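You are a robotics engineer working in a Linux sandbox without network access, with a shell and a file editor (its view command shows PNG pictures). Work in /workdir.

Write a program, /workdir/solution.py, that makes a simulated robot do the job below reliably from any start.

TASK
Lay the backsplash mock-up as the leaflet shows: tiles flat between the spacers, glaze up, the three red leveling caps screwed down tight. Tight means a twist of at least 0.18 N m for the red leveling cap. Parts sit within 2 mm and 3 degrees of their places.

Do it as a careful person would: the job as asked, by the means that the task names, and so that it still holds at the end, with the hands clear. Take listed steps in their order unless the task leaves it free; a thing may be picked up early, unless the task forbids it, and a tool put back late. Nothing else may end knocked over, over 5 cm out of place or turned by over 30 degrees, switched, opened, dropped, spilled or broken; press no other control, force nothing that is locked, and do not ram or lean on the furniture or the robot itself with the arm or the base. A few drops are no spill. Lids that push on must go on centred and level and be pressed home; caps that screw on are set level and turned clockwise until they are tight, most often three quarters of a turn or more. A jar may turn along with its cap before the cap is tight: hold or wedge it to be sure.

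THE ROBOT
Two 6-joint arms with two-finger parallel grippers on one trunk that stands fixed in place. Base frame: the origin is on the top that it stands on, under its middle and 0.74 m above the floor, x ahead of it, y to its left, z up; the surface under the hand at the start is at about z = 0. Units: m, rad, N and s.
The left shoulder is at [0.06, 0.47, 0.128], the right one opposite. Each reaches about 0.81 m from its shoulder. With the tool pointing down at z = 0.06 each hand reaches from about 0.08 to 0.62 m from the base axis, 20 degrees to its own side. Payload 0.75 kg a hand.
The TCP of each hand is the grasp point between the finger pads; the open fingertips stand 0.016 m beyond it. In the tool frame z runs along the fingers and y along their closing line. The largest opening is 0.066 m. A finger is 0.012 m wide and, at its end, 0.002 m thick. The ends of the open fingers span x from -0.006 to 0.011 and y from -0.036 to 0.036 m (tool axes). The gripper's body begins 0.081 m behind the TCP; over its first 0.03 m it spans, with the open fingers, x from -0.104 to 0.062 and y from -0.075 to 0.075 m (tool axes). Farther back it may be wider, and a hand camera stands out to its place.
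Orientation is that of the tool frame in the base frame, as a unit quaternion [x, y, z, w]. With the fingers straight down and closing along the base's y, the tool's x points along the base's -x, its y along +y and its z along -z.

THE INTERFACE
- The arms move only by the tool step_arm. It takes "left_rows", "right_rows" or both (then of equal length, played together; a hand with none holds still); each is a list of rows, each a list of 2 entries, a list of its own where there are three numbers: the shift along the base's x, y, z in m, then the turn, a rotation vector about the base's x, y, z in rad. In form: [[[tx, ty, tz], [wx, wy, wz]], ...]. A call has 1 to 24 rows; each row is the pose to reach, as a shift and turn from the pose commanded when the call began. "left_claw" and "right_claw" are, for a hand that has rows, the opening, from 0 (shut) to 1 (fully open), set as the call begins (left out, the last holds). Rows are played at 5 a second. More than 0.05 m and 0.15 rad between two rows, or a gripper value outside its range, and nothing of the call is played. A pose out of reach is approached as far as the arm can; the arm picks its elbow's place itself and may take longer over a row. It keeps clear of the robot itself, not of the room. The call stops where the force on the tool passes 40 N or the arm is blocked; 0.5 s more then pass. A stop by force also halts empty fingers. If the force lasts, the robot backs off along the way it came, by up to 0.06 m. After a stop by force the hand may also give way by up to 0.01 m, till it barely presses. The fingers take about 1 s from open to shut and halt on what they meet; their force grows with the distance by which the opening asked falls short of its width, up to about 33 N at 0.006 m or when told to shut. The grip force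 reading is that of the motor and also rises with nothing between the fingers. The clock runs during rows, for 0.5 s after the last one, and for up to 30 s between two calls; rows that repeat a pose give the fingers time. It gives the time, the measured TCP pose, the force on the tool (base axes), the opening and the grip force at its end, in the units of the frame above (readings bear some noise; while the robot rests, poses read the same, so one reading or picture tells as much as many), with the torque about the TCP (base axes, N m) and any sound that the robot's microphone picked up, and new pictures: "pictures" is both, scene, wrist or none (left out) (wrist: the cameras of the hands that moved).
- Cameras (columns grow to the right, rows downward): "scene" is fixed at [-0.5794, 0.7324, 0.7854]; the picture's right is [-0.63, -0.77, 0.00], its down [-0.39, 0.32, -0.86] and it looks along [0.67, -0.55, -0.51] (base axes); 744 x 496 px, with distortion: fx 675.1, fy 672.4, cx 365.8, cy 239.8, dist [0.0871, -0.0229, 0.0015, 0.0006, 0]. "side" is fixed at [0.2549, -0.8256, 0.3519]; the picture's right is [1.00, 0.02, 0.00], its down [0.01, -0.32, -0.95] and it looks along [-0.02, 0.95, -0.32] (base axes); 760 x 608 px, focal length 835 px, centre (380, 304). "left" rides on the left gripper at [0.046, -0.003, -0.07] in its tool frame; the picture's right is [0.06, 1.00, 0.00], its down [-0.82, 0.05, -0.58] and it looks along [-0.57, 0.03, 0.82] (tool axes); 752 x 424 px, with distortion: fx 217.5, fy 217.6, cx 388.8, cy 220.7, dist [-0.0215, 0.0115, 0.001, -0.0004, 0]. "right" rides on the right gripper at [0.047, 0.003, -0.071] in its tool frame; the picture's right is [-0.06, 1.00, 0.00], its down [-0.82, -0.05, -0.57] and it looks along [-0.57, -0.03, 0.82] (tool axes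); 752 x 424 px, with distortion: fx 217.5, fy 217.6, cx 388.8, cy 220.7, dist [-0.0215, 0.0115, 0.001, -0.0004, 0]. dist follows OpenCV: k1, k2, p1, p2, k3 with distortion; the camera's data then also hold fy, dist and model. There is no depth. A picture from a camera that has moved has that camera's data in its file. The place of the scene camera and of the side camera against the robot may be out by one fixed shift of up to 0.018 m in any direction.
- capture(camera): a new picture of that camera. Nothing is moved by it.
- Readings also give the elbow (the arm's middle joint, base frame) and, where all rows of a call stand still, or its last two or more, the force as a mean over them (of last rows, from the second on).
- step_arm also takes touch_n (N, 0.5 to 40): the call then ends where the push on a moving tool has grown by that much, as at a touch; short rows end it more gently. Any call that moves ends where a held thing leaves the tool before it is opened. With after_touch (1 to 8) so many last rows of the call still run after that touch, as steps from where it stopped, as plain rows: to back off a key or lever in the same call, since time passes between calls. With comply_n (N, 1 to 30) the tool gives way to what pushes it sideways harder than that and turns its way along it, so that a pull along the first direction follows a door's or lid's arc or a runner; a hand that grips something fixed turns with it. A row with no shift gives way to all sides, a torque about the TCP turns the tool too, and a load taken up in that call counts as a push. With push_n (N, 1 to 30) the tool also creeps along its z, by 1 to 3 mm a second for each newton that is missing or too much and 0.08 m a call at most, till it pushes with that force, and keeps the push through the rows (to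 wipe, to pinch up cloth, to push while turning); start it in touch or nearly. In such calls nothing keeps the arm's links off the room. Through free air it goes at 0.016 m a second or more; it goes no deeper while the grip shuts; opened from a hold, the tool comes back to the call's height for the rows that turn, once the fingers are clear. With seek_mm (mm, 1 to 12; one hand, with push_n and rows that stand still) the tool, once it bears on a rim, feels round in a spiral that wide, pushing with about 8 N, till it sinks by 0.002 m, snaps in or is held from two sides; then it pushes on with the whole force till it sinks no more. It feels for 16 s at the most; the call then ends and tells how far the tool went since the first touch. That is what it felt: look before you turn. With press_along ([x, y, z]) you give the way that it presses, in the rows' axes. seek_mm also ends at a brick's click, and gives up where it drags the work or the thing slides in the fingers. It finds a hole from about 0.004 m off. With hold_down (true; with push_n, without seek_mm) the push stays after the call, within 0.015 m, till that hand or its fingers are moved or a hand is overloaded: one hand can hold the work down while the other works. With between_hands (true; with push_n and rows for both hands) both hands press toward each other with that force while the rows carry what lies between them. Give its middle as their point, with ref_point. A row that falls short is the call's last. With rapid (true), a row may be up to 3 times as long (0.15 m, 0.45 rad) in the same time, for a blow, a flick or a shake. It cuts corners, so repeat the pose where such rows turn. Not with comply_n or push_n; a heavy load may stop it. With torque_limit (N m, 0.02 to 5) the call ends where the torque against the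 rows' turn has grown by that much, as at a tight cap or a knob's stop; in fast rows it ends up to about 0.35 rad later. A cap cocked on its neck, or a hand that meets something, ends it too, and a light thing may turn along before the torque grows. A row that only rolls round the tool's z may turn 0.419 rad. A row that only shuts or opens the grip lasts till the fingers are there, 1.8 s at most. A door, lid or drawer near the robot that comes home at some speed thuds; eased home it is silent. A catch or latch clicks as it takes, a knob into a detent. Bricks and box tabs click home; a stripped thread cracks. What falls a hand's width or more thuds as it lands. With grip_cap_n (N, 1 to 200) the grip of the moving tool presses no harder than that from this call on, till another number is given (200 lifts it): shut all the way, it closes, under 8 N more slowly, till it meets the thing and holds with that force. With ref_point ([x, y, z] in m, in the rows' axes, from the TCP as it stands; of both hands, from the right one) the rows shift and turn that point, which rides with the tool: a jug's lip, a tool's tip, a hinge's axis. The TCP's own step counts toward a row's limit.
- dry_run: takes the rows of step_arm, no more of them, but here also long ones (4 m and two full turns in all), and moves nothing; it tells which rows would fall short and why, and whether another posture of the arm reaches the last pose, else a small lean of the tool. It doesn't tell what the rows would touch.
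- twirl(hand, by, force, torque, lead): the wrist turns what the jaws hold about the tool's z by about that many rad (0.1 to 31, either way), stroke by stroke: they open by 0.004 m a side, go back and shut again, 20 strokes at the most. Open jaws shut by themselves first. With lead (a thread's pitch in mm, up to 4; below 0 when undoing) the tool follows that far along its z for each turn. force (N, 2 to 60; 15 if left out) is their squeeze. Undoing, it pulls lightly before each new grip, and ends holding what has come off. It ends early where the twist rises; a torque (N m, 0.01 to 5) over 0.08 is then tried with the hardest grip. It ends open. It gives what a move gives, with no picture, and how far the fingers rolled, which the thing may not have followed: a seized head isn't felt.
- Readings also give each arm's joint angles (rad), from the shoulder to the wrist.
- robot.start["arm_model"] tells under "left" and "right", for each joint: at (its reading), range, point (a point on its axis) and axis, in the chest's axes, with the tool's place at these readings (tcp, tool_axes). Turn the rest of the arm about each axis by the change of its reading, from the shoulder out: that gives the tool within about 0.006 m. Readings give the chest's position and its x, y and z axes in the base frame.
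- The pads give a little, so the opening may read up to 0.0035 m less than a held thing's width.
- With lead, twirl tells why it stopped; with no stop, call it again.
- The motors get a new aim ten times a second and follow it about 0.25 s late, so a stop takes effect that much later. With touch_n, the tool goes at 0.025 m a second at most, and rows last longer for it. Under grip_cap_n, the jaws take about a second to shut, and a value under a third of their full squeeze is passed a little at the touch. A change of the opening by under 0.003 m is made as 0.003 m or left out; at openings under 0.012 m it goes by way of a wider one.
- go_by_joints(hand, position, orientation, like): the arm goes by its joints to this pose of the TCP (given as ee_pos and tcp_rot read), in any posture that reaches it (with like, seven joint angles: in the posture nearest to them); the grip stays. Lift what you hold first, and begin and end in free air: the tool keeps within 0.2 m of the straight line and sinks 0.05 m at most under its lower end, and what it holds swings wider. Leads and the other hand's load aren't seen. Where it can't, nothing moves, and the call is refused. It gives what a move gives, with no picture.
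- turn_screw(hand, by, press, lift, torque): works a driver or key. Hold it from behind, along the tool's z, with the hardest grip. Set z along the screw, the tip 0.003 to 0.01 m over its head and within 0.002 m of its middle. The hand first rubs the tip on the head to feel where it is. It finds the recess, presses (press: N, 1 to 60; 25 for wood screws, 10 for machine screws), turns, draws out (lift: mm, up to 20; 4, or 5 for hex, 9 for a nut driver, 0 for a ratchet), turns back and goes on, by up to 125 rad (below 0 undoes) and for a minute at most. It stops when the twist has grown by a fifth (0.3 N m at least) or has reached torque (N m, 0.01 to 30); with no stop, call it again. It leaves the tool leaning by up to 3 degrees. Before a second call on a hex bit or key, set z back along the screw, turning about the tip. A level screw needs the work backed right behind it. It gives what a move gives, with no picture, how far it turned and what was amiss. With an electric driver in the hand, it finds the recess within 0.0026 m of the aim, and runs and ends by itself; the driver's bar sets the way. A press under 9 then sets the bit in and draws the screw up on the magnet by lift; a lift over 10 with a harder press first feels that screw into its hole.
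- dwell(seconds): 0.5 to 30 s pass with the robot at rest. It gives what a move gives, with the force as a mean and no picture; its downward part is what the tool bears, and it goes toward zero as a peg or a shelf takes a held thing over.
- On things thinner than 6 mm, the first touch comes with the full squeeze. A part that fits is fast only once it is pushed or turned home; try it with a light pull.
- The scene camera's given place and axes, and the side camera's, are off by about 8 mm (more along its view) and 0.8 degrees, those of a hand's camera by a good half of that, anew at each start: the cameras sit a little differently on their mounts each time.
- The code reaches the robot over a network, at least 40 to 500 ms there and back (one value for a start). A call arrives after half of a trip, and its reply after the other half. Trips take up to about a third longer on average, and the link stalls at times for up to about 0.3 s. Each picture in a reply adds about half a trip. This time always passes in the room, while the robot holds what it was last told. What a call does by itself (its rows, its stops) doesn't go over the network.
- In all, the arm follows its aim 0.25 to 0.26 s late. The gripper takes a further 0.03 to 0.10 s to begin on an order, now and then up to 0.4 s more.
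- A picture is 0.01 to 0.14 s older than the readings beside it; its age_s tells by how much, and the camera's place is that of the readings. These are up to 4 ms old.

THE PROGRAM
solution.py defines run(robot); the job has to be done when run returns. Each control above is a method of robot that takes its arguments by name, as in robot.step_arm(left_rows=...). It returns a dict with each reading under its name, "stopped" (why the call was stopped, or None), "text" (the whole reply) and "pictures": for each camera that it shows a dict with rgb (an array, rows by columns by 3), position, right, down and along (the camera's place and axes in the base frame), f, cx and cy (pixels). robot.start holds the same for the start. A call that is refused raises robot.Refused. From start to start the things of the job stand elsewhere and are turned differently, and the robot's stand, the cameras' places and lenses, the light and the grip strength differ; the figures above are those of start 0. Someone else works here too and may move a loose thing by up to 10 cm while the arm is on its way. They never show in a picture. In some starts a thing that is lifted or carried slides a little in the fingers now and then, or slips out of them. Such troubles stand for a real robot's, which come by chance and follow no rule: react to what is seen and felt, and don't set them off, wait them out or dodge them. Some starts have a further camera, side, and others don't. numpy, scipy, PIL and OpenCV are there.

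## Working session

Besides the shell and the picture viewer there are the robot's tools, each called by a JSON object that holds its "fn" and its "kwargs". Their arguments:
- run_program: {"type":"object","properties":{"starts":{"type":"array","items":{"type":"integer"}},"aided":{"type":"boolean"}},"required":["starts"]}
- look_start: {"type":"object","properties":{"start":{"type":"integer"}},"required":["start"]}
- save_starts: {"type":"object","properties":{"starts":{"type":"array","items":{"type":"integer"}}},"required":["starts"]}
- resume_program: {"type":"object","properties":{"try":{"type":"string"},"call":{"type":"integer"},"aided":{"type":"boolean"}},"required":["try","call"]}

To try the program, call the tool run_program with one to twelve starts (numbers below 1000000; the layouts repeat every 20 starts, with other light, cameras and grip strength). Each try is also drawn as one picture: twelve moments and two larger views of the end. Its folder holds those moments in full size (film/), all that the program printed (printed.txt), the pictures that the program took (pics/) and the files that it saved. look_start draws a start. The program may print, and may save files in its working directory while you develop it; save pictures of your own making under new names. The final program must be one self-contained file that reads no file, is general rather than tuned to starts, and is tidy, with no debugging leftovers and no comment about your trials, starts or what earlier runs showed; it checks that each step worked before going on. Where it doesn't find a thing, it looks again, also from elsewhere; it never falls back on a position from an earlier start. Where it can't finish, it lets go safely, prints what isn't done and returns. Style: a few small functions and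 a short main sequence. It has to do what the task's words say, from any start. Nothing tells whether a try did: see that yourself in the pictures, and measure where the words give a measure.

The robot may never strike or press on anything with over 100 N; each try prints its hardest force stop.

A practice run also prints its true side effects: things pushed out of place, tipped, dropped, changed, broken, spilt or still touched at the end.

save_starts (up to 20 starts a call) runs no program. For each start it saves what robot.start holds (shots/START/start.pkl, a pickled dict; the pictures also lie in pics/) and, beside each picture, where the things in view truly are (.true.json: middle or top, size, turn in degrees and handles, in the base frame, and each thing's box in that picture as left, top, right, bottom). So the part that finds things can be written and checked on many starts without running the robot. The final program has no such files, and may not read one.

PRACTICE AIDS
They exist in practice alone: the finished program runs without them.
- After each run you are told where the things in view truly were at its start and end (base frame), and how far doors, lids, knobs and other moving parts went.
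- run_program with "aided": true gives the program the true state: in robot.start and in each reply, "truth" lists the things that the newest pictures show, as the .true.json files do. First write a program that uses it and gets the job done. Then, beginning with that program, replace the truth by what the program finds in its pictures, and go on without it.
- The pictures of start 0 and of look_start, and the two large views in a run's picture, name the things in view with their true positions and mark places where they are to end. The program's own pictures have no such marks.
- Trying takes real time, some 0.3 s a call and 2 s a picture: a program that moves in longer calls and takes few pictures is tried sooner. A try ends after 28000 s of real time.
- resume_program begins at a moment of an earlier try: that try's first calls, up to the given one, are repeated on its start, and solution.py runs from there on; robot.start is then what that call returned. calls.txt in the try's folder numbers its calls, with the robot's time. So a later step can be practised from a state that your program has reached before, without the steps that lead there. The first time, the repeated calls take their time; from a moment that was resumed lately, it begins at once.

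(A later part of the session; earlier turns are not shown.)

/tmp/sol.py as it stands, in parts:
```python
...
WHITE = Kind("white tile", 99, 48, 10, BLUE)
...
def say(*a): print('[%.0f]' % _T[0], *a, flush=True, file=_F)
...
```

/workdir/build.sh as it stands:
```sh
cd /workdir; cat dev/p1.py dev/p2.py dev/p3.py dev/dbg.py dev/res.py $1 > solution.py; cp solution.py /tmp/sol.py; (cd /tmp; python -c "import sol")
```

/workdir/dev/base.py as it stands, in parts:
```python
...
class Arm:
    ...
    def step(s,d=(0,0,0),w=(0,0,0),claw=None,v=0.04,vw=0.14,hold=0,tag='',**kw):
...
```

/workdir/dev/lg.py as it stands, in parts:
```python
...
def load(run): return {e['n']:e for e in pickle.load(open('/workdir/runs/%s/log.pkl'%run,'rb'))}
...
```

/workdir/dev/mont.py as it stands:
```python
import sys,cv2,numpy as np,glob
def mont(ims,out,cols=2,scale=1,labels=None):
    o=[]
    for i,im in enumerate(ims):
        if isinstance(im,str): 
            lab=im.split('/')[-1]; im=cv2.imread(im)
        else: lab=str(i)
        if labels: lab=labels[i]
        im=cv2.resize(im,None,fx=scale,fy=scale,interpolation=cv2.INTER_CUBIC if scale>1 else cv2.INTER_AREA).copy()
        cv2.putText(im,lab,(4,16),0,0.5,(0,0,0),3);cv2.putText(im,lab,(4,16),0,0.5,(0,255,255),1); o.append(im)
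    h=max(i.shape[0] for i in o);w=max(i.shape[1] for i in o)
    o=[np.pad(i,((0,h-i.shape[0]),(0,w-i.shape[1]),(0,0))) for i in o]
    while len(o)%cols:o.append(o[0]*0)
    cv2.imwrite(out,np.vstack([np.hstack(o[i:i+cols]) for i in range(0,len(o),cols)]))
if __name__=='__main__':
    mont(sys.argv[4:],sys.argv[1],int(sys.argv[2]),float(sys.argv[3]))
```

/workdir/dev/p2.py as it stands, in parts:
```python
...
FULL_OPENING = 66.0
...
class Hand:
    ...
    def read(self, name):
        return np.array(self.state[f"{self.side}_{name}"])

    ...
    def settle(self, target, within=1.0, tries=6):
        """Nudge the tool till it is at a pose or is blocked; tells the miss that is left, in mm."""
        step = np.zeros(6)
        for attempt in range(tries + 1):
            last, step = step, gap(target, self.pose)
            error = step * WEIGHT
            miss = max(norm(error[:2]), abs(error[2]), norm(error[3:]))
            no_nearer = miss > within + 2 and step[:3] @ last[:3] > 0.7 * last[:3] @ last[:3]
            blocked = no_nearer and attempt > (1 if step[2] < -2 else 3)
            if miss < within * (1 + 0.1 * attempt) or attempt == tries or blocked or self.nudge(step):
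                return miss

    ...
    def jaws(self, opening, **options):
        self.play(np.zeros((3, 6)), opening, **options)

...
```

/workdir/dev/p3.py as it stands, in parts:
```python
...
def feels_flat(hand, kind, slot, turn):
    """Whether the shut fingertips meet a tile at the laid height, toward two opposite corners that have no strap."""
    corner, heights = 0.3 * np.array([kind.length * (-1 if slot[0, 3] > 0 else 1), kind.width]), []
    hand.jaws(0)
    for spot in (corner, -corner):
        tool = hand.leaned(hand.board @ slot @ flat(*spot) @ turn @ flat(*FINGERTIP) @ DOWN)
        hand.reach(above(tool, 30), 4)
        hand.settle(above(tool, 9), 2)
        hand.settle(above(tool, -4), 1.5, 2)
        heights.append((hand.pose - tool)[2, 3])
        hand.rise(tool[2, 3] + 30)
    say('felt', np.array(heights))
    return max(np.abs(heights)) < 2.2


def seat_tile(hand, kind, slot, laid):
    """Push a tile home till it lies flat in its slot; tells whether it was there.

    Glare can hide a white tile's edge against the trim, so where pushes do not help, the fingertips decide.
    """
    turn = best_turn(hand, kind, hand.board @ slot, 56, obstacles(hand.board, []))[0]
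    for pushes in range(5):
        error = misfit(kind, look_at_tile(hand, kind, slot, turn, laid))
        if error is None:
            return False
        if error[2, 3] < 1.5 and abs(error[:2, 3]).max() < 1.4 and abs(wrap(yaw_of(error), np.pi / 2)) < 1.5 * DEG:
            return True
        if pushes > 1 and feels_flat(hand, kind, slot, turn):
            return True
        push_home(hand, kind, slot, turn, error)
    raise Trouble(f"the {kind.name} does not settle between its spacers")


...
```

```bash
cd /workdir && python - <<'E'
s=open('dev/p3.py').read()
s=s.replace('''    say('felt', np.array(heights))
    return max(np.abs(heights)) < 2.2
''','''    say('felt', np.array(heights))
    hand.jaws(FULL_OPENING)
    return -1.5 < min(heights) and max(heights) < 3.3
''')
open('dev/p3.py','w').write(s)
s=open('dev/p2.py').read()
s=s.replace('''            blocked = no_nearer and attempt > (1 if step[2] < -2 else 3)
''','''            bearing_down = step[2] < -2 and (no_nearer and attempt > 1 or self.read("contact_force")[2] > 20)
            blocked = bearing_down or no_nearer and attempt > 3
''')
open('dev/p2.py','w').write(s)
E
cat > dev/feel.py <<'E'

# ======== dev: feel after every look, look again, and stop before the caps
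_lt = look_at_tile
def look_at_tile(hand, kind, slot, turn, laid):
    v = _lt(hand, kind, slot, turn, laid)
    if kind is WHITE:
        feels_flat(hand, kind, slot, turn)
        v = _lt(hand, kind, slot, turn, laid)
    return v
STEPS = STEPS[:4]
E
sh build.sh dev/feel.py
```

```text
(no output)
```

{"fn": "run_program", "kwargs": {"starts": [105,50,57,42], "aided": true}}

```text
start 105: the program ran to its end; ended at 1094 s after 675 calls; force stops 0; side effects: none; picture: runs/033_start105/film.png
truly, at the start (base frame, m): tile backer board middle [0.295, -0.005, 0.032], turned 169.0 degrees; white field tile middle [0.276, 0.366, 0.021], turned -90.0 degrees; white field tile middle [0.276, 0.234, 0.021], turned -90.0 degrees; white field tile middle [0.358, 0.234, 0.021], turned -90.0 degrees; white field tile middle [0.44, 0.367, 0.021], turned -90.0 degrees; green accent tile middle [0.358, 0.366, 0.021], turned -90.0 degrees; green half tile middle [0.352, -0.262, 0.021], turned -80.0 degrees; green half tile middle [0.376, -0.335, 0.021], turned -151.0 degrees; red leveling cap middle [0.263, -0.249, 0.026], turned -80.0 degrees; red leveling cap middle [0.286, -0.302, 0.026], turned 159.0 degrees; red leveling cap middle [0.289, -0.39, 0.026], turned -80.0 degrees; small tile carrier middle [0.32, -0.312, 0.008], turned -80.0 degrees; black accent tile middle [0.44, 0.235, 0.021], turned -90.0 degrees; tile leaflet middle [0.601, 0.023, 0.133], turned -88.0 degrees; wide tile carrier middle [0.358, 0.3, 0.008], turned -90.0 degrees; orange crew t-shirt middle [0.557, -0.418, 0.044], its own corners (two of the hem, then the upper outer ends) [[0.463, -0.425, 0.003], [0.567, -0.399, 0.002], [0.476, -0.546, 0.012], [0.488, -0.358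, 0.001]], the middle of its top edge [0.667, -0.449, 0.005], 12% lying open
truly, at the end (base frame, m): tile backer board middle [0.295, -0.005, 0.032], turned 169.0 degrees; white field tile middle [0.234, -0.051, 0.035], turned -11.0 degrees; white field tile middle [0.335, -0.07, 0.035], turned 169.0 degrees; white field tile middle [0.354, 0.03, 0.035], turned -11.0 degrees; white field tile middle [0.254, 0.049, 0.035], turned -11.0 degrees; green accent tile middle [0.294, -0.01, 0.035], turned -11.0 degrees; green half tile middle [0.369, -0.025, 0.035], turned -101.0 degrees; green half tile middle [0.219, 0.004, 0.035], turned 168.0 degrees; red leveling cap middle [0.262, -0.249, 0.026], turned -80.0 degrees; red leveling cap middle [0.285, -0.302, 0.026], turned 158.0 degrees; red leveling cap middle [0.287, -0.391, 0.026], turned -80.0 degrees; small tile carrier middle [0.319, -0.312, 0.008], turned -80.0 degrees; wide tile carrier middle [0.358, 0.3, 0.008], turned -90.0 degrees; black accent tile middle [0.44, 0.235, 0.021], turned -90.0 degrees; orange crew t-shirt middle [0.557, -0.418, 0.044], its own corners (two of the hem, then the upper outer ends) [[0.463, -0.425, 0.003], [0.567, -0.399, 0.002], [0.476, -0.546, 0.012], [0.488, -0.358, 0.001]], the middle of its top edge [0.667, -0.449, 0.005], 12% lying open; tile leaflet middle [0.601, 0.023, 0.133], turned -88.0 degrees

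start 50: the program ran to its end; ended at 909 s after 506 calls; force stops 0; side effects: none; picture: runs/033_start50/film.png
truly, at the start (base frame, m): tile backer board middle [0.334, 0.006, 0.032], turned 2.0 degrees; white field tile middle [0.268, 0.366, 0.021], turned -90.0 degrees; white field tile middle [0.268, 0.234, 0.021], turned -90.0 degrees; white field tile middle [0.35, 0.234, 0.021], turned -90.0 degrees; white field tile middle [0.432, 0.366, 0.021], turned -90.0 degrees; green accent tile middle [0.35, 0.366, 0.021], turned -90.0 degrees; green half tile middle [0.392, -0.232, 0.021], turned 15.0 degrees; green half tile middle [0.391, -0.307, 0.021], turned -81.0 degrees; red leveling cap middle [0.29, -0.206, 0.026], turned -81.0 degrees; red leveling cap middle [0.301, -0.277, 0.026], turned -81.0 degrees; red leveling cap middle [0.311, -0.348, 0.026], turned -81.0 degrees; black accent tile middle [0.432, 0.234, 0.021], turned -90.0 degrees; small tile carrier middle [0.345, -0.271, 0.008], turned -81.0 degrees; wide tile carrier middle [0.35, 0.3, 0.008], turned -90.0 degrees; tile leaflet middle [0.619, -0.003, 0.133], turned -89.0 degrees; orange crew t-shirt middle [0.557, -0.418, 0.044], its own corners (two of the hem, then the upper outer ends) [[0.463, -0.425, 0.003], [0.567, -0.399, 0.002], [0.476, -0.546, 0.012], [0.488, -0.358, 0.001]], the middle of its top edge [0.667, -0.449, 0.005], 12% lying open
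truly, at the end (base frame, m): tile backer board middle [0.334, 0.006, 0.032], turned 2.0 degrees; white field tile middle [0.285, -0.041, 0.035], turned 2.0 degrees; white field tile middle [0.383, 0.064, 0.035], turned 2.0 degrees; white field tile middle [0.281, 0.06, 0.035], turned 2.0 degrees; white field tile middle [0.387, -0.038, 0.035], turned 2.0 degrees; green accent tile middle [0.334, 0.011, 0.035], turned 2.0 degrees; green half tile middle [0.41, 0.015, 0.035], turned -178.0 degrees; green half tile middle [0.257, 0.009, 0.035], turned -88.0 degrees; red leveling cap middle [0.291, -0.206, 0.026], turned -82.0 degrees; red leveling cap middle [0.302, -0.277, 0.026], turned -82.0 degrees; red leveling cap middle [0.312, -0.348, 0.026], turned -82.0 degrees; wide tile carrier middle [0.35, 0.3, 0.008], turned -90.0 degrees; small tile carrier middle [0.346, -0.27, 0.008], turned -82.0 degrees; black accent tile middle [0.432, 0.234, 0.021], turned -90.0 degrees; orange crew t-shirt middle [0.557, -0.418, 0.044], its own corners (two of the hem, then the upper outer ends) [[0.463, -0.425, 0.003], [0.567, -0.399, 0.002], [0.476, -0.546, 0.012], [0.488, -0.358, 0.001]], the middle of its top edge [0.667, -0.449, 0.005], 12% lying open

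start 57: the program ran to its end; ended at 1121 s after 602 calls; force stops 0; side effects: none; picture: runs/033_start57/film.png
truly, at the start (base frame, m): tile backer board middle [0.29, -0.046, 0.032], turned -19.0 degrees; white field tile middle [0.262, 0.317, 0.021], turned -87.0 degrees; white field tile middle [0.269, 0.185, 0.021], turned -87.0 degrees; white field tile middle [0.351, 0.189, 0.021], turned -87.0 degrees; white field tile middle [0.426, 0.325, 0.021], turned -87.0 degrees; green accent tile middle [0.344, 0.321, 0.021], turned -87.0 degrees; green half tile middle [0.39, -0.291, 0.021], turned -92.0 degrees; green half tile middle [0.379, -0.362, 0.021], turned -62.0 degrees; red leveling cap middle [0.306, -0.259, 0.026], turned -92.0 degrees; red leveling cap middle [0.289, -0.341, 0.026], turned 48.0 degrees; red leveling cap middle [0.301, -0.403, 0.026], turned -92.0 degrees; black accent tile middle [0.433, 0.194, 0.021], turned -87.0 degrees; wide tile carrier middle [0.347, 0.255, 0.008], turned -87.0 degrees; small tile carrier middle [0.348, -0.332, 0.008], turned -92.0 degrees; tile leaflet middle [0.612, -0.073, 0.133], turned -94.0 degrees
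truly, at the end (base frame, m): tile backer board middle [0.291, -0.046, 0.032], turned -19.0 degrees; white field tile middle [0.325, -0.106, 0.035], turned -19.0 degrees; white field tile middle [0.357, -0.009, 0.035], turned -19.0 degrees; white field tile middle [0.26, 0.024, 0.035], turned -19.0 degrees; white field tile middle [0.228, -0.073, 0.035], turned 161.0 degrees; green accent tile middle [0.292, -0.041, 0.035], turned 161.0 degrees; green half tile middle [0.365, -0.065, 0.035], turned -109.0 degrees; green half tile middle [0.22, -0.017, 0.035], turned -108.0 degrees; red leveling cap middle [0.306, -0.259, 0.026], turned -92.0 degrees; red leveling cap middle [0.289, -0.341, 0.026], turned 48.0 degrees; red leveling cap middle [0.301, -0.403, 0.026], turned -92.0 degrees; wide tile carrier middle [0.347, 0.255, 0.008], turned -87.0 degrees; small tile carrier middle [0.348, -0.332, 0.008], turned -92.0 degrees; black accent tile middle [0.433, 0.194, 0.021], turned -87.0 degrees; orange crew t-shirt middle [0.557, -0.468, 0.044], its own corners (two of the hem, then the upper outer ends) [[0.463, -0.475, 0.003], [0.567, -0.449, 0.002], [0.476, -0.596, 0.012], [0.488, -0.408, 0.001]], the middle of its top edge [0.667, -0.499, 0.005], 12% lying open; tile leaflet middle [0.612, -0.073, 0.133], turned -94.0 degrees

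start 42: the program ran to its end; ended at 828 s after 504 calls; force stops 0; side effects: none; picture: runs/033_start42/film.png
truly, at the start (base frame, m): tile backer board middle [0.317, -0.005, 0.032], turned 176.0 degrees; white field tile middle [0.277, 0.362, 0.021], turned -91.0 degrees; white field tile middle [0.275, 0.23, 0.021], turned -91.0 degrees; white field tile middle [0.357, 0.229, 0.021], turned -91.0 degrees; white field tile middle [0.441, 0.361, 0.021], turned -91.0 degrees; green accent tile middle [0.359, 0.361, 0.021], turned -91.0 degrees; green half tile middle [0.376, -0.229, 0.021], turned -86.0 degrees; green half tile middle [0.382, -0.315, 0.021], turned -86.0 degrees; red leveling cap middle [0.289, -0.206, 0.026], turned -86.0 degrees; red leveling cap middle [0.294, -0.278, 0.026], turned -86.0 degrees; red leveling cap middle [0.28, -0.364, 0.026], turned 78.0 degrees; small tile carrier middle [0.339, -0.275, 0.008], turned -86.0 degrees; black accent tile middle [0.439, 0.229, 0.021], turned -91.0 degrees; wide tile carrier middle [0.358, 0.295, 0.008], turned -91.0 degrees; tile leaflet middle [0.609, 0.056, 0.133], turned -88.0 degrees; orange crew t-shirt middle [0.557, -0.418, 0.044], its own corners (two of the hem, then the upper outer ends) [[0.463, -0.425, 0.003], [0.567, -0.399, 0.002], [0.476, -0.546, 0.012], [0.488, -0.358, 0.001]], the middle of its top edge [0.667, -0.449, 0.005], 12% lying open
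truly, at the end (base frame, m): tile backer board middle [0.317, -0.005, 0.032], turned 176.0 degrees; white field tile middle [0.27, 0.045, 0.035], turned -4.0 degrees; white field tile middle [0.364, -0.064, 0.035], turned -4.0 degrees; white field tile middle [0.263, -0.056, 0.035], turned -4.0 degrees; white field tile middle [0.372, 0.037, 0.035], turned -4.0 degrees; green accent tile middle [0.317, -0.01, 0.035], turned -4.0 degrees; green half tile middle [0.241, -0.004, 0.035], turned -95.0 degrees; green half tile middle [0.393, -0.016, 0.035], turned 86.0 degrees; red leveling cap middle [0.289, -0.206, 0.026], turned -86.0 degrees; red leveling cap middle [0.294, -0.278, 0.026], turned -86.0 degrees; red leveling cap middle [0.28, -0.364, 0.026], turned 78.0 degrees; small tile carrier middle [0.339, -0.275, 0.008], turned -86.0 degrees; wide tile carrier middle [0.358, 0.295, 0.008], turned -90.0 degrees; black accent tile middle [0.439, 0.229, 0.021], turned -90.0 degrees; orange crew t-shirt middle [0.557, -0.418, 0.044], its own corners (two of the hem, then the upper outer ends) [[0.463, -0.425, 0.003], [0.567, -0.399, 0.002], [0.476, -0.546, 0.012], [0.488, -0.358, 0.001]], the middle of its top edge [0.667, -0.449, 0.005], 12% lying open; tile leaflet middle [0.609, 0.056, 0.133], turned -88.0 degrees
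```

```bash
cd /workdir && for s in 105 50 57 42; do echo "--- $s"; grep -E '===== wh|true|felt|TROUBLE|STOP' runs/033_start$s/say.txt | awk '/true/{t=$0; if(w){n++; if(n==2){print p, "->", t; w=0}}; next} /felt/{p=t " " $0; w=1; n=0; next} {print}' | cut -c1-150; done
```

```text
--- 105
[28] ===== white tile [51.0 51.0] [567.0 472.5]
[55] TROUBLE the board is not where it was
[193]    true [3.6 3.8 5.0] 0.0 0 [209] felt [2.8 5.2] -> [223]    true [ 3.4 -0.3  3.0] 0.0 3
[251]    true [0.3 0.1 0.0] 0.0 0 [268] felt [1.3 1.4] -> [282]    true [0.3 0.1 0.0] 0.0 0
[282] ===== white tile [-51.0  51.0] [627.6 504.3]
[374]    true [-0.1  2.6  3.0] 1.0 6 [391] felt [1.4 1.4] -> [405]    true [-0.7  0.4  0.0] 0.0 0
[634] ===== white tile [-51.0 -51.0] [549.1 597.3]
[693]    true [-0.0 -0.3  0.0] 0.0 0 [710] felt [1.3 1.5] -> [725]    true [-0.2  0.6  0.0] 0.0 0
[752]    true [-0.2  0.6  0.0] 0.0 0 [772] felt [1.8 1.9] -> [786]    true [-0.2  0.6  0.0] 0.0 0
[814]    true [-0.2  0.6  0.0] 0.0 0 [832] felt [1.7 1.7] -> [846]    true [-0.2  0.6  0.0] 0.0 0
[865] ===== white tile [ 51.0 -51.0] [482.8 572.2]
[846]    true [-0.2  0.6  0.0] 0.0 0 [863] felt [2.0 1.6] -> [918]    true [ 1.9 -0.5  3.0] -1.1 3
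[918]    true [ 1.9 -0.5  3.0] -1.1 3 [934] felt [2.3 1.6] -> [948]    true [-0.4  1.1  0.0] 0.0 0
[974]    true [-0.4  1.1  0.0] 0.0 0 [990] felt [2.0 1.8] -> [1004]    true [-0.4  1.1  0.0] 0.0 0
[1030]    true [-0.4  1.1  0.0] 0.0 0 [1050] felt [1.7 1.8] -> [1064]    true [-0.4  1.1  0.0] 0.0 0
--- 50
[28] ===== white tile [51.0 51.0] [536.8 639.5]
[80]    true [0.1 3.5 3.0] -1.1 6 [99] felt [5.2 1.8] -> [115]    true [-0.0  0.5  0.0] 0.0 0
[115] ===== white tile [-51.0  51.0] [485.2 590.2]
[172]    true [-4.0  3.2  5.0] 0.0 0 [189] felt [2.8 5.9] -> [204]    true [-3.1  0.2  3.0] -1.1 3
[244]    true [-0.1  0.1  0.0] 0.0 0 [263] felt [1.5 1.5] -> [278]    true [-0.1  0.1  0.0] 0.0 0
[605] ===== white tile [ 51.0 -51.0] [618.8 559.9]
[718]    true [ 0.4 -1.6  3.0] 2.0 6 [740] felt [1.4 0.9] -> [755]    true [0.4 0.4 0.0] 0.0 0
[755] ===== white tile [-51.0 -51.0] [575.8 500.4]
[860]    true [-0.7 -2.0  3.0] -1.1 6 [881] felt [1.1 0.9] -> [896]    true [0.4 1.0 0.0] 0.0 0
--- 57
[29] ===== white tile [51.0 51.0] [583.0 563.8]
[133]    true [0.3 1.0 0.0] 1.0 0 [155] felt [1.4 1.3] -> [171]    true [0.3 1.0 0.0] 0.0 0
[171] ===== white tile [-51.0  51.0] [509.5 548.1]
[231]    true [-4.0  2.5  5.0] 1.0 0 [251] felt [2.2 5.6] -> [267]    true [-3.0 -0.3  3.0] -1.1 3
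[311]    true [ 0.2 -0.3  0.0] 1.0 0 [332] felt [1.7 1.7] -> [347]    true [ 0.2 -0.3  0.0] 1.0 0
[686] ===== white tile [ 51.0 -51.0] [648.3 468.7]
[796]    true [3.8 0.6 3.0] -1.1 3 [814] felt [1.7 4.6] -> [830]    true [3.8 0.6 3.0] 0.0 3
[860]    true [0.7 0.6 0.0] 0.0 0 [883] felt [0.4 0.4] -> [899]    true [1.6 0.9 0.0] 0.0 0
[899] ===== white tile [-51.0 -51.0] [585.2 450.5]
[1008]    true [-2.6 -0.8  3.0] 2.0 3 [1025] felt [1.8 5.3] -> [1041]    true [-3.6 -1.1  3.0] 1.0 3
[1070]    true [0.2 0.2 0.0] 1.0 0 [1091] felt [0.5 0.3] -> [1107]    true [0.2 0.2 0.0] 0.0 0
--- 42
[25] ===== white tile [-51.0  51.0] [629.8 522.2]
[114]    true [-0.3  3.8  3.0] 0.0 6 [132] felt [1.4 1.7] -> [146]    true [-0.0 -0.2  0.0] 0.0 0
[146] ===== white tile [51.0 51.0] [577.3 475.5]
[238]    true [3.0 3.2 5.0] -1.1 0 [253] felt [6.8 1.5] -> [267]    true [-0.7 -1.1  0.0] 0.0 0
[516] ===== white tile [-51.0 -51.0] [547.5 608.0]
[575]    true [-2.9  0.4  3.0] 0.0 3 [593] felt [2.4 5.2] -> [607]    true [-5.0  1.2  3.0] -1.1 3
[634]    true [-0.9  0.5  0.0] 0.0 0 [654] felt [1.2 1.2] -> [669]    true [-0.9  0.5  0.0] 0.0 0
[669] ===== white tile [ 51.0 -51.0] [491.3 570.2]
[693] STOP left stopped in row 5 (left hand): the held thing left the tool; the commanded pose is now the measured one
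[693] TROUBLE the white tile does not come up with the hand
[783]    true [ 2.4 -1.1  3.0] -2.1 3 [801] felt [2.5 1.0] -> [816]    true [-0.6 -0.3  0.0] 0.0 0
```

{"fn": "save_starts", "kwargs": {"starts": [1000,1001,1002,1003,1004,1005,1006,1007,1008,1009,1010,1011,1012,1013,1014,1015,1016,1017,1018,1019]}}

```text
shots/1000: start.pkl, pics/000_scene.true.json, pics/000_right.true.json, pics/000_left.true.json, pics/000_side.true.json
shots/1001: start.pkl, pics/000_scene.true.json, pics/000_right.true.json, pics/000_left.true.json, pics/000_side.true.json
shots/1002: start.pkl, pics/000_scene.true.json, pics/000_right.true.json, pics/000_left.true.json, pics/000_side.true.json
shots/1003: start.pkl, pics/000_scene.true.json, pics/000_right.true.json, pics/000_left.true.json, pics/000_side.true.json
shots/1004: start.pkl, pics/000_scene.true.json, pics/000_right.true.json, pics/000_left.true.json, pics/000_side.true.json
shots/1005: start.pkl, pics/000_scene.true.json, pics/000_right.true.json, pics/000_left.true.json, pics/000_side.true.json
shots/1006: start.pkl, pics/000_scene.true.json, pics/000_right.true.json, pics/000_left.true.json, pics/000_side.true.json
shots/1007: start.pkl, pics/000_scene.true.json, pics/000_right.true.json, pics/000_left.true.json, pics/000_side.true.json
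shots/1008: start.pkl, pics/000_scene.true.json, pics/000_right.true.json, pics/000_left.true.json, pics/000_side.true.json
shots/1009: start.pkl, pics/000_scene.true.json, pics/000_right.true.json, pics/000_left.true.json, pics/000_side.true.json
shots/1010: start.pkl, pics/000_scene.true.json, pics/000_right.true.json, pics/000_left.true.json, pics/000_side.true.json
shots/1011: start.pkl, pics/000_scene.true.json, pics/000_right.true.json, pics/000_left.true.json, pics/000_side.true.json
shots/1012: start.pkl, pics/000_scene.true.json, pics/000_right.true.json, pics/000_left.true.json, pics/000_side.true.json
shots/1013: start.pkl, pics/000_scene.true.json, pics/000_right.true.json, pics/000_left.true.json, pics/000_side.true.json
shots/1014: start.pkl, pics/000_scene.true.json, pics/000_right.true.json, pics/000_left.true.json, pics/000_side.true.json
shots/1015: start.pkl, pics/000_scene.true.json, pics/000_right.true.json, pics/000_left.true.json, pics/000_side.true.json
shots/1016: start.pkl, pics/000_scene.true.json, pics/000_right.true.json, pics/000_left.true.json, pics/000_side.true.json
shots/1017: start.pkl, pics/000_scene.true.json, pics/000_right.true.json, pics/000_left.true.json, pics/000_side.true.json
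shots/1018: start.pkl, pics/000_scene.true.json, pics/000_right.true.json, pics/000_left.true.json, pics/000_side.true.json
shots/1019: start.pkl, pics/000_scene.true.json, pics/000_right.true.json, pics/000_left.true.json, pics/000_side.true.json
```

```bash
cd /workdir && python - <<'E'
s=open('dev/p3.py').read()
s=s.replace('''        if error is None:
            return False
        if error[2, 3] < 1.5 and abs(error[:2, 3]).max() < 1.4 and abs(wrap''','''        if error is None:
            return feels_flat(hand, kind, slot, turn)
        if error[2, 3] < 1.5 and abs(error[:2, 3]).max() < 1.4 and abs(wrap''')
s=s.replace("Glare can hide a white tile's edge against the trim, so where pushes do not help, the fingertips decide.","Glare can hide a white tile's edges, so where the pictures leave doubt, the fingertips decide.")
open('dev/p3.py','w').write(s)
E
grep -v heading runs/033_start105/say.txt | sed -n 10,32p | cut -c1-140
cat > dev/expo.py <<'E'
import glob,pickle,numpy as np,cv2,sys
R=[]
for f in glob.glob('/workdir/shots/*/start.pkl'):
    n=int(f.split('/')[-2]); p=pickle.load(open(f,'rb'))['pictures']; r=[n]
    for c in ('left','right'):
        im=p[c]['rgb'][:250].astype(np.float32); g=im.mean(2)
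        r+=[np.median(g),100*(im.min(2)>245).mean(),np.median(np.abs(g-cv2.blur(g,(3,3))))*10]
    R.append(r)
R=np.array(R); np.set_printoptions(suppress=True,precision=0,linewidth=200)
print(len(R),'columns: start, left median, burnt %, noise, right median, burnt %, noise')
print(np.percentile(R,[0,10,50,90,100],axis=0))
for col,name in ((1,'left median'),(2,'left burnt'),(4,'right median'),(5,'right burnt'),(3,'lnoise'),(6,'rnoise')):
    o=np.argsort(R[:,col]); print(name,'low',R[o[:5]][:,[0,col]].astype(int).tolist(),'high',R[o[-6:]][:,[0,col]].astype(int).tolist())
print(R[R[:,0]==105])
E
```

```text
[28] farthest 592.6865388761495 come 0.0
[28] ===== white tile [51.0 51.0] [567.0 472.5]
[28] SNAP 16
[31]  #6 c18 white tile [439.3 344.4  19.8  -3.4  -4.4  92.5] d [ 1.7 -3.2 -4.2 -4.1  3.8 -2.5] h192 1.00
[31]  #6 c18 white tile [279.4 340.5  18.5  -6.5  -2.5  91.1] d [ 3.5  0.6 -5.5 -2.5  6.5  1.1] h192 1.00
[31]  #6 c18 white tile [360.9 215.0  34.4  -1.5  -1.7  93.0] d [ 3.6  6.2 10.4 -1.6  1.6 -2.0] h153 1.00
[31]  #6 c18 white tile [282.1 212.9  32.8  -1.6  -1.1  91.8] d [ 2.4 -1.1  8.8 -1.0  1.7 -3.2] h192 1.00
[31] pick left white tile 0.0
[37]  #7 c21 white tile [279.2 222.2  19.3  -4.2  -1.1 -89.2] d [ -9.7  -2.9 -13.1  -0.0  -2.6  -0.9] h188 0.98
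[40]  #8 c24 white tile [277.7 228.5  17.4  -5.9  -0.5 -89.8] d [-6.4 -1.4 -1.4 -0.6 -1.7 -0.6] h175 0.91
[43] miss [ 0.0 -0.3  1.1]
[47]  #9 c29 white tile [277.5 231.0  30.9  -6.6  -0.7 -89.8] d [-1.9  0.0  1.1  0.0 -0.8 -0.0] h160 0.84
[47]  #9 c29 white tile [277.3 229.4  31.8  -4.4  -1.0 -89.4] d [-0.1 -0.2  1.8  0.3  1.4  0.3] h141 0.75
[47] hold [-1.5  0.0  1.9  0.2  0.7 -0.0] 47.0 
[55]  #10 c33 white tile [348.2  18.8  97.9  -0.1  -0.1  -9.1] d [ 0.3  0.2 -0.6 -0.0 -0.3  0.3] h119 0.63
[55]  #10 c33 white tile [348.2  18.8  97.9  -0.0  -0.2  -9.1] d [ 0.3  0.2 -0.6  0.0 -0.3  0.3] h118 0.62
[55] hold [-1.2 -0.1  1.2  0.2  1.0  0.3] 47.0 
[55]  #10 c33 board [293.7 -19.1  29.0  -2.7  -0.4  -9.9] d [ 6.6  7.1 -1.0 -2.5 -0.9 -0.1] h133 0.38
[55]  #10 c33 board [294.8 -17.2  23.3  -2.1   0.0  -9.9] d [ 7.4  9.2 -6.7 -2.1 -0.3 -0.1] h121 0.33
[55] TROUBLE the board is not where it was
[81]  #11 c47 board [294.7 -13.0  30.4  -0.1   0.2 168.9] d [ 1.1  1.2  0.4  0.2 -0.2  0.9] h710 0.86
[81]  #11 c47 board [296.6  -3.4  30.3  -0.3   0.2 -11.1] d [-1.2 -1.0  0.3 -0.4  0.1  0.9] h412 0.51
[84]  #12 c49 board [295.1 -11.7  29.5   0.0  -0.1 169.0] d [ 0.5 -0.8 -0.5 -0.0  0.1  0.1] h677 0.87
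```

{"fn": "save_starts", "kwargs": {"starts": [105,1021,1022,1023,1024,1025,1026,1027,1028,1029,1030,1031,1032,1033,1034,1035,1036,1037,1038,1039]}}

```text
shots/105: start.pkl, pics/000_scene.true.json, pics/000_right.true.json, pics/000_left.true.json, pics/000_side.true.json
shots/1021: start.pkl, pics/000_scene.true.json, pics/000_right.true.json, pics/000_left.true.json, pics/000_side.true.json
shots/1022: start.pkl, pics/000_scene.true.json, pics/000_right.true.json, pics/000_left.true.json, pics/000_side.true.json
shots/1023: start.pkl, pics/000_scene.true.json, pics/000_right.true.json, pics/000_left.true.json, pics/000_side.true.json
shots/1024: start.pkl, pics/000_scene.true.json, pics/000_right.true.json, pics/000_left.true.json, pics/000_side.true.json
shots/1025: start.pkl, pics/000_scene.true.json, pics/000_right.true.json, pics/000_left.true.json, pics/000_side.true.json
shots/1026: start.pkl, pics/000_scene.true.json, pics/000_right.true.json, pics/000_left.true.json, pics/000_side.true.json
shots/1027: start.pkl, pics/000_scene.true.json, pics/000_right.true.json, pics/000_left.true.json, pics/000_side.true.json
shots/1028: start.pkl, pics/000_scene.true.json, pics/000_right.true.json, pics/000_left.true.json, pics/000_side.true.json
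shots/1029: start.pkl, pics/000_scene.true.json, pics/000_right.true.json, pics/000_left.true.json, pics/000_side.true.json
shots/1030: start.pkl, pics/000_scene.true.json, pics/000_right.true.json, pics/000_left.true.json, pics/000_side.true.json
shots/1031: start.pkl, pics/000_scene.true.json, pics/000_right.true.json, pics/000_left.true.json, pics/000_side.true.json
shots/1032: start.pkl, pics/000_scene.true.json, pics/000_right.true.json, pics/000_left.true.json, pics/000_side.true.json
shots/1033: start.pkl, pics/000_scene.true.json, pics/000_right.true.json, pics/000_left.true.json, pics/000_side.true.json
shots/1034: start.pkl, pics/000_scene.true.json, pics/000_right.true.json, pics/000_left.true.json, pics/000_side.true.json
shots/1035: start.pkl, pics/000_scene.true.json, pics/000_right.true.json, pics/000_left.true.json, pics/000_side.true.json
shots/1036: start.pkl, pics/000_scene.true.json, pics/000_right.true.json, pics/000_left.true.json, pics/000_side.true.json
shots/1037: start.pkl, pics/000_scene.true.json, pics/000_right.true.json, pics/000_left.true.json, pics/000_side.true.json
shots/1038: start.pkl, pics/000_scene.true.json, pics/000_right.true.json, pics/000_left.true.json, pics/000_side.true.json
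shots/1039: start.pkl, pics/000_scene.true.json, pics/000_right.true.json, pics/000_left.true.json, pics/000_side.true.json
```

{"fn": "save_starts", "kwargs": {"starts": [1040,1041,1042,1043,1044,1045,1046,1047,1048,1049,1050,1051,1052,1053,1054,1055,1056,1057,1058,1059]}}

```text
shots/1040: start.pkl, pics/000_scene.true.json, pics/000_right.true.json, pics/000_left.true.json, pics/000_side.true.json
shots/1041: start.pkl, pics/000_scene.true.json, pics/000_right.true.json, pics/000_left.true.json, pics/000_side.true.json
shots/1042: start.pkl, pics/000_scene.true.json, pics/000_right.true.json, pics/000_left.true.json, pics/000_side.true.json
shots/1043: start.pkl, pics/000_scene.true.json, pics/000_right.true.json, pics/000_left.true.json, pics/000_side.true.json
shots/1044: start.pkl, pics/000_scene.true.json, pics/000_right.true.json, pics/000_left.true.json, pics/000_side.true.json
shots/1045: start.pkl, pics/000_scene.true.json, pics/000_right.true.json, pics/000_left.true.json, pics/000_side.true.json
shots/1046: start.pkl, pics/000_scene.true.json, pics/000_right.true.json, pics/000_left.true.json, pics/000_side.true.json
shots/1047: start.pkl, pics/000_scene.true.json, pics/000_right.true.json, pics/000_left.true.json, pics/000_side.true.json
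shots/1048: start.pkl, pics/000_scene.true.json, pics/000_right.true.json, pics/000_left.true.json, pics/000_side.true.json
shots/1049: start.pkl, pics/000_scene.true.json, pics/000_right.true.json, pics/000_left.true.json, pics/000_side.true.json
shots/1050: start.pkl, pics/000_scene.true.json, pics/000_right.true.json, pics/000_left.true.json, pics/000_side.true.json
shots/1051: start.pkl, pics/000_scene.true.json, pics/000_right.true.json, pics/000_left.true.json, pics/000_side.true.json
shots/1052: start.pkl, pics/000_scene.true.json, pics/000_right.true.json, pics/000_left.true.json, pics/000_side.true.json
shots/1053: start.pkl, pics/000_scene.true.json, pics/000_right.true.json, pics/000_left.true.json, pics/000_side.true.json
shots/1054: start.pkl, pics/000_scene.true.json, pics/000_right.true.json, pics/000_left.true.json, pics/000_side.true.json
shots/1055: start.pkl, pics/000_scene.true.json, pics/000_right.true.json, pics/000_left.true.json, pics/000_side.true.json
shots/1056: start.pkl, pics/000_scene.true.json, pics/000_right.true.json, pics/000_left.true.json, pics/000_side.true.json
shots/1057: start.pkl, pics/000_scene.true.json, pics/000_right.true.json, pics/000_left.true.json, pics/000_side.true.json
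shots/1058: start.pkl, pics/000_scene.true.json, pics/000_right.true.json, pics/000_left.true.json, pics/000_side.true.json
shots/1059: start.pkl, pics/000_scene.true.json, pics/000_right.true.json, pics/000_left.true.json, pics/000_side.true.json
```

{"fn": "save_starts", "kwargs": {"starts": [1060,1061,1062,1063,1064,1065,1066,1067,1068,1069,1070,1071,1072,1073,1074,1075,1076,1077,1078,1079]}}

```text
shots/1060: start.pkl, pics/000_scene.true.json, pics/000_right.true.json, pics/000_left.true.json, pics/000_side.true.json
shots/1061: start.pkl, pics/000_scene.true.json, pics/000_right.true.json, pics/000_left.true.json, pics/000_side.true.json
shots/1062: start.pkl, pics/000_scene.true.json, pics/000_right.true.json, pics/000_left.true.json, pics/000_side.true.json
shots/1063: start.pkl, pics/000_scene.true.json, pics/000_right.true.json, pics/000_left.true.json, pics/000_side.true.json
shots/1064: start.pkl, pics/000_scene.true.json, pics/000_right.true.json, pics/000_left.true.json, pics/000_side.true.json
shots/1065: start.pkl, pics/000_scene.true.json, pics/000_right.true.json, pics/000_left.true.json, pics/000_side.true.json
shots/1066: start.pkl, pics/000_scene.true.json, pics/000_right.true.json, pics/000_left.true.json, pics/000_side.true.json
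shots/1067: start.pkl, pics/000_scene.true.json, pics/000_right.true.json, pics/000_left.true.json, pics/000_side.true.json
shots/1068: start.pkl, pics/000_scene.true.json, pics/000_right.true.json, pics/000_left.true.json, pics/000_side.true.json
shots/1069: start.pkl, pics/000_scene.true.json, pics/000_right.true.json, pics/000_left.true.json, pics/000_side.true.json
shots/1070: start.pkl, pics/000_scene.true.json, pics/000_right.true.json, pics/000_left.true.json, pics/000_side.true.json
shots/1071: start.pkl, pics/000_scene.true.json, pics/000_right.true.json, pics/000_left.true.json, pics/000_side.true.json
shots/1072: start.pkl, pics/000_scene.true.json, pics/000_right.true.json, pics/000_left.true.json, pics/000_side.true.json
shots/1073: start.pkl, pics/000_scene.true.json, pics/000_right.true.json, pics/000_left.true.json, pics/000_side.true.json
shots/1074: start.pkl, pics/000_scene.true.json, pics/000_right.true.json, pics/000_left.true.json, pics/000_side.true.json
shots/1075: start.pkl, pics/000_scene.true.json, pics/000_right.true.json, pics/000_left.true.json, pics/000_side.true.json
shots/1076: start.pkl, pics/000_scene.true.json, pics/000_right.true.json, pics/000_left.true.json, pics/000_side.true.json
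shots/1077: start.pkl, pics/000_scene.true.json, pics/000_right.true.json, pics/000_left.true.json, pics/000_side.true.json
shots/1078: start.pkl, pics/000_scene.true.json, pics/000_right.true.json, pics/000_left.true.json, pics/000_side.true.json
shots/1079: start.pkl, pics/000_scene.true.json, pics/000_right.true.json, pics/000_left.true.json, pics/000_side.true.json
```

{"fn": "save_starts", "kwargs": {"starts": [1080,1081,1082,1083,1084,1085,1086,1087,1088,1089,1090,1091,1092,1093,1094,1095,1096,1097,1098,1099]}}

```text
shots/1080: start.pkl, pics/000_scene.true.json, pics/000_right.true.json, pics/000_left.true.json, pics/000_side.true.json
shots/1081: start.pkl, pics/000_scene.true.json, pics/000_right.true.json, pics/000_left.true.json, pics/000_side.true.json
shots/1082: start.pkl, pics/000_scene.true.json, pics/000_right.true.json, pics/000_left.true.json, pics/000_side.true.json
shots/1083: start.pkl, pics/000_scene.true.json, pics/000_right.true.json, pics/000_left.true.json, pics/000_side.true.json
shots/1084: start.pkl, pics/000_scene.true.json, pics/000_right.true.json, pics/000_left.true.json, pics/000_side.true.json
shots/1085: start.pkl, pics/000_scene.true.json, pics/000_right.true.json, pics/000_left.true.json, pics/000_side.true.json
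shots/1086: start.pkl, pics/000_scene.true.json, pics/000_right.true.json, pics/000_left.true.json, pics/000_side.true.json
shots/1087: start.pkl, pics/000_scene.true.json, pics/000_right.true.json, pics/000_left.true.json, pics/000_side.true.json
shots/1088: start.pkl, pics/000_scene.true.json, pics/000_right.true.json, pics/000_left.true.json, pics/000_side.true.json
shots/1089: start.pkl, pics/000_scene.true.json, pics/000_right.true.json, pics/000_left.true.json, pics/000_side.true.json
shots/1090: start.pkl, pics/000_scene.true.json, pics/000_right.true.json, pics/000_left.true.json, pics/000_side.true.json
shots/1091: start.pkl, pics/000_scene.true.json, pics/000_right.true.json, pics/000_left.true.json, pics/000_side.true.json
shots/1092: start.pkl, pics/000_scene.true.json, pics/000_right.true.json, pics/000_left.true.json, pics/000_side.true.json
shots/1093: start.pkl, pics/000_scene.true.json, pics/000_right.true.json, pics/000_left.true.json, pics/000_side.true.json
shots/1094: start.pkl, pics/000_scene.true.json, pics/000_right.true.json, pics/000_left.true.json, pics/000_side.true.json
shots/1095: start.pkl, pics/000_scene.true.json, pics/000_right.true.json, pics/000_left.true.json, pics/000_side.true.json
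shots/1096: start.pkl, pics/000_scene.true.json, pics/000_right.true.json, pics/000_left.true.json, pics/000_side.true.json
shots/1097: start.pkl, pics/000_scene.true.json, pics/000_right.true.json, pics/000_left.true.json, pics/000_side.true.json
shots/1098: start.pkl, pics/000_scene.true.json, pics/000_right.true.json, pics/000_left.true.json, pics/000_side.true.json
shots/1099: start.pkl, pics/000_scene.true.json, pics/000_right.true.json, pics/000_left.true.json, pics/000_side.true.json
```

```bash
cd /workdir && python dev/expo.py
```

```text
120 columns: start, left median, burnt %, noise, right median, burnt %, noise
[[   0.  116.    0.    5.  109.    0.    5.]
 [  12.  133.    0.    6.  126.    0.    6.]
 [1040.  148.    2.    9.  141.    0.    9.]
 [1087.  171.    8.   14.  160.    3.   14.]
 [1099.  226.   24.   16.  200.    7.   16.]]
left median low [[1093, 115], [1086, 117], [1034, 118], [1057, 120], [1082, 120]] high [[1074, 179], [5, 180], [1043, 180], [1044, 189], [1088, 209], [105, 226]]
left burnt low [[1076, 0], [1064, 0], [9, 0], [1048, 0], [1022, 0]] high [[1074, 9], [1010, 9], [1042, 9], [1044, 10], [1088, 11], [105, 23]]
right median low [[1099, 108], [2, 111], [8, 112], [7, 119], [1028, 122]] high [[1084, 171], [1008, 173], [1023, 178], [1031, 183], [1043, 184], [1006, 199]]
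right burnt low [[1096, 0], [1009, 0], [1073, 0], [8, 0], [1050, 0]] high [[17, 2], [1048, 3], [1058, 3], [1044, 3], [1084, 3], [1006, 6]]
lnoise low [[1072, 4], [1048, 4], [1081, 5], [1022, 5], [105, 5]] high [[10, 14], [1075, 14], [1091, 15], [0, 15], [11, 15], [1015, 15]]
rnoise low [[13, 4], [1011, 4], [1080, 4], [1021, 4], [1067, 4]] high [[1094, 14], [11, 14], [1041, 14], [18, 14], [1062, 15], [1027, 15]]
[[105. 226.  24.   5. 136.   0.   5.]]
```

```bash
cd /workdir && head -14 runs/033_start105/say.txt | cut -c1-140; head -14 runs/032_start105/say.txt | cut -c1-140; python dev/mont.py /tmp/a.png 2 0.8 runs/033_start105/dbg/00{3,4,5}.jpg runs/033_start105/dbg/010.jpg
```

```text
[10]  #1 c5 board [296.8 -14.4  27.4  -0.9  -0.5 171.2] d [-0.5 -1.7 -2.6  0.8  0.7  0.2] h673 0.84
[10]  #1 c5 board [298.3  -4.8  27.1  -1.0  -0.6  -8.8] d [ 0.5  1.9 -2.9 -0.9 -0.7  0.2] h405 0.47
[12]  #2 c7 board [290.7 -10.5  29.7   0.0  -0.1 171.3] d [ 4.3  0.0 -0.3 -0.0  0.1  0.1] h694 0.87
[12] heading right 99 mm -2.7 -> -2.3
[22]  #3 c12 board [300.8 -11.7  27.7   0.6  -1.8 170.0] d [ 3.2  0.2 -2.3 -0.8  1.7 -1.0] h415 0.53
[22]  #3 c12 board [302.5  -2.4  27.9   0.7  -1.8  -9.9] d [-3.0 -0.2 -2.1  1.0 -1.6 -0.9] h373 0.48
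[25]  #4 c14 board [301.4 -12.0  26.7   1.6  -1.1 170.2] d [ 2.5  0.4 -3.3 -1.7  0.9 -0.8] h264 0.47
[25]  #4 c14 board [295.4  -4.3  31.6   6.3  -2.9  -9.9] d [-9.7 -3.2  1.6  6.7 -1.9 -0.9] h307 0.56
[28]  #5 c16 board [291.2 -20.3  38.3  -2.6  -0.2 -10.1] d [ 4.4  5.5  8.3 -2.5 -0.6 -0.3] h301 0.43
[28]  #5 c16 board [291.6 -20.4  38.2  -2.6  -0.2 -10.1] d [ 4.8  5.5  8.2 -2.5 -0.7 -0.3] h304 0.43
[28] farthest 592.6865388761495 come 0.0
[28] ===== white tile [51.0 51.0] [567.0 472.5]
[28] SNAP 16
[31]  #6 c18 white tile [439.3 344.4  19.8  -3.4  -4.4  92.5] d [ 1.7 -3.2 -4.2 -4.1  3.8 -2.5] h192 1.00
[9]  #1 c5 board [296.6 -14.5  27.4  -0.9  -0.5 171.2] d [-0.3 -1.5 -2.6  0.9  0.6  0.2] h669 0.84
[9]  #1 c5 board [296.6 -14.5  27.7  -1.1  -0.3  -8.8] d [ 0.4 -7.9 -2.3 -1.1 -0.5  0.2] h475 0.56
[12]  #2 c7 board [291.0 -10.5  29.5  -0.0  -0.2 171.2] d [ 3.9 -0.1 -0.5 -0.0  0.2  0.1] h700 0.88
[12] heading right 99 mm -2.7 -> -2.2
[22]  #3 c12 board [300.5 -11.9  27.3   0.6  -1.8 170.0] d [ 3.5  0.4 -2.7 -0.9  1.6 -1.0] h407 0.53
[22]  #3 c12 board [302.2  -2.5  27.5   0.7  -1.7 -10.0] d [-3.3 -0.4 -2.5  0.9 -1.6 -1.0] h372 0.48
[25]  #4 c14 board [301.7 -12.4  27.1   1.4  -1.1 170.2] d [ 2.2  0.7 -2.9 -1.6  0.8 -0.8] h268 0.47
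[25]  #4 c14 board [295.9  -4.6  31.6   6.0  -2.9  -9.9] d [-9.2 -3.4  1.6  6.4 -1.9 -0.9] h298 0.55
[28]  #5 c16 board [300.1 -11.0  29.6   0.3  -1.7 170.3] d [ 0.1 -1.0 -0.4 -0.5  1.6 -0.7] h537 0.64
[28]  #5 c16 board [301.7  -1.5  29.6   0.2  -1.7  -9.7] d [ 0.0  1.1 -0.4  0.5 -1.7 -0.7] h423 0.54
[31]  #6 c18 board [297.3 -12.3  30.8   1.3   0.3 170.0] d [-3.3 -0.3  0.8 -1.2 -0.6 -0.3] h487 0.62
[31]  #6 c18 board [297.3 -12.3  30.8   1.3   0.4 170.0] d [-3.3 -0.3  0.8 -1.2 -0.6 -0.3] h484 0.62
[31] heading left 99 mm -2.6 -> -2.2
[31] farthest 579.9181270559349 come 0.0
```

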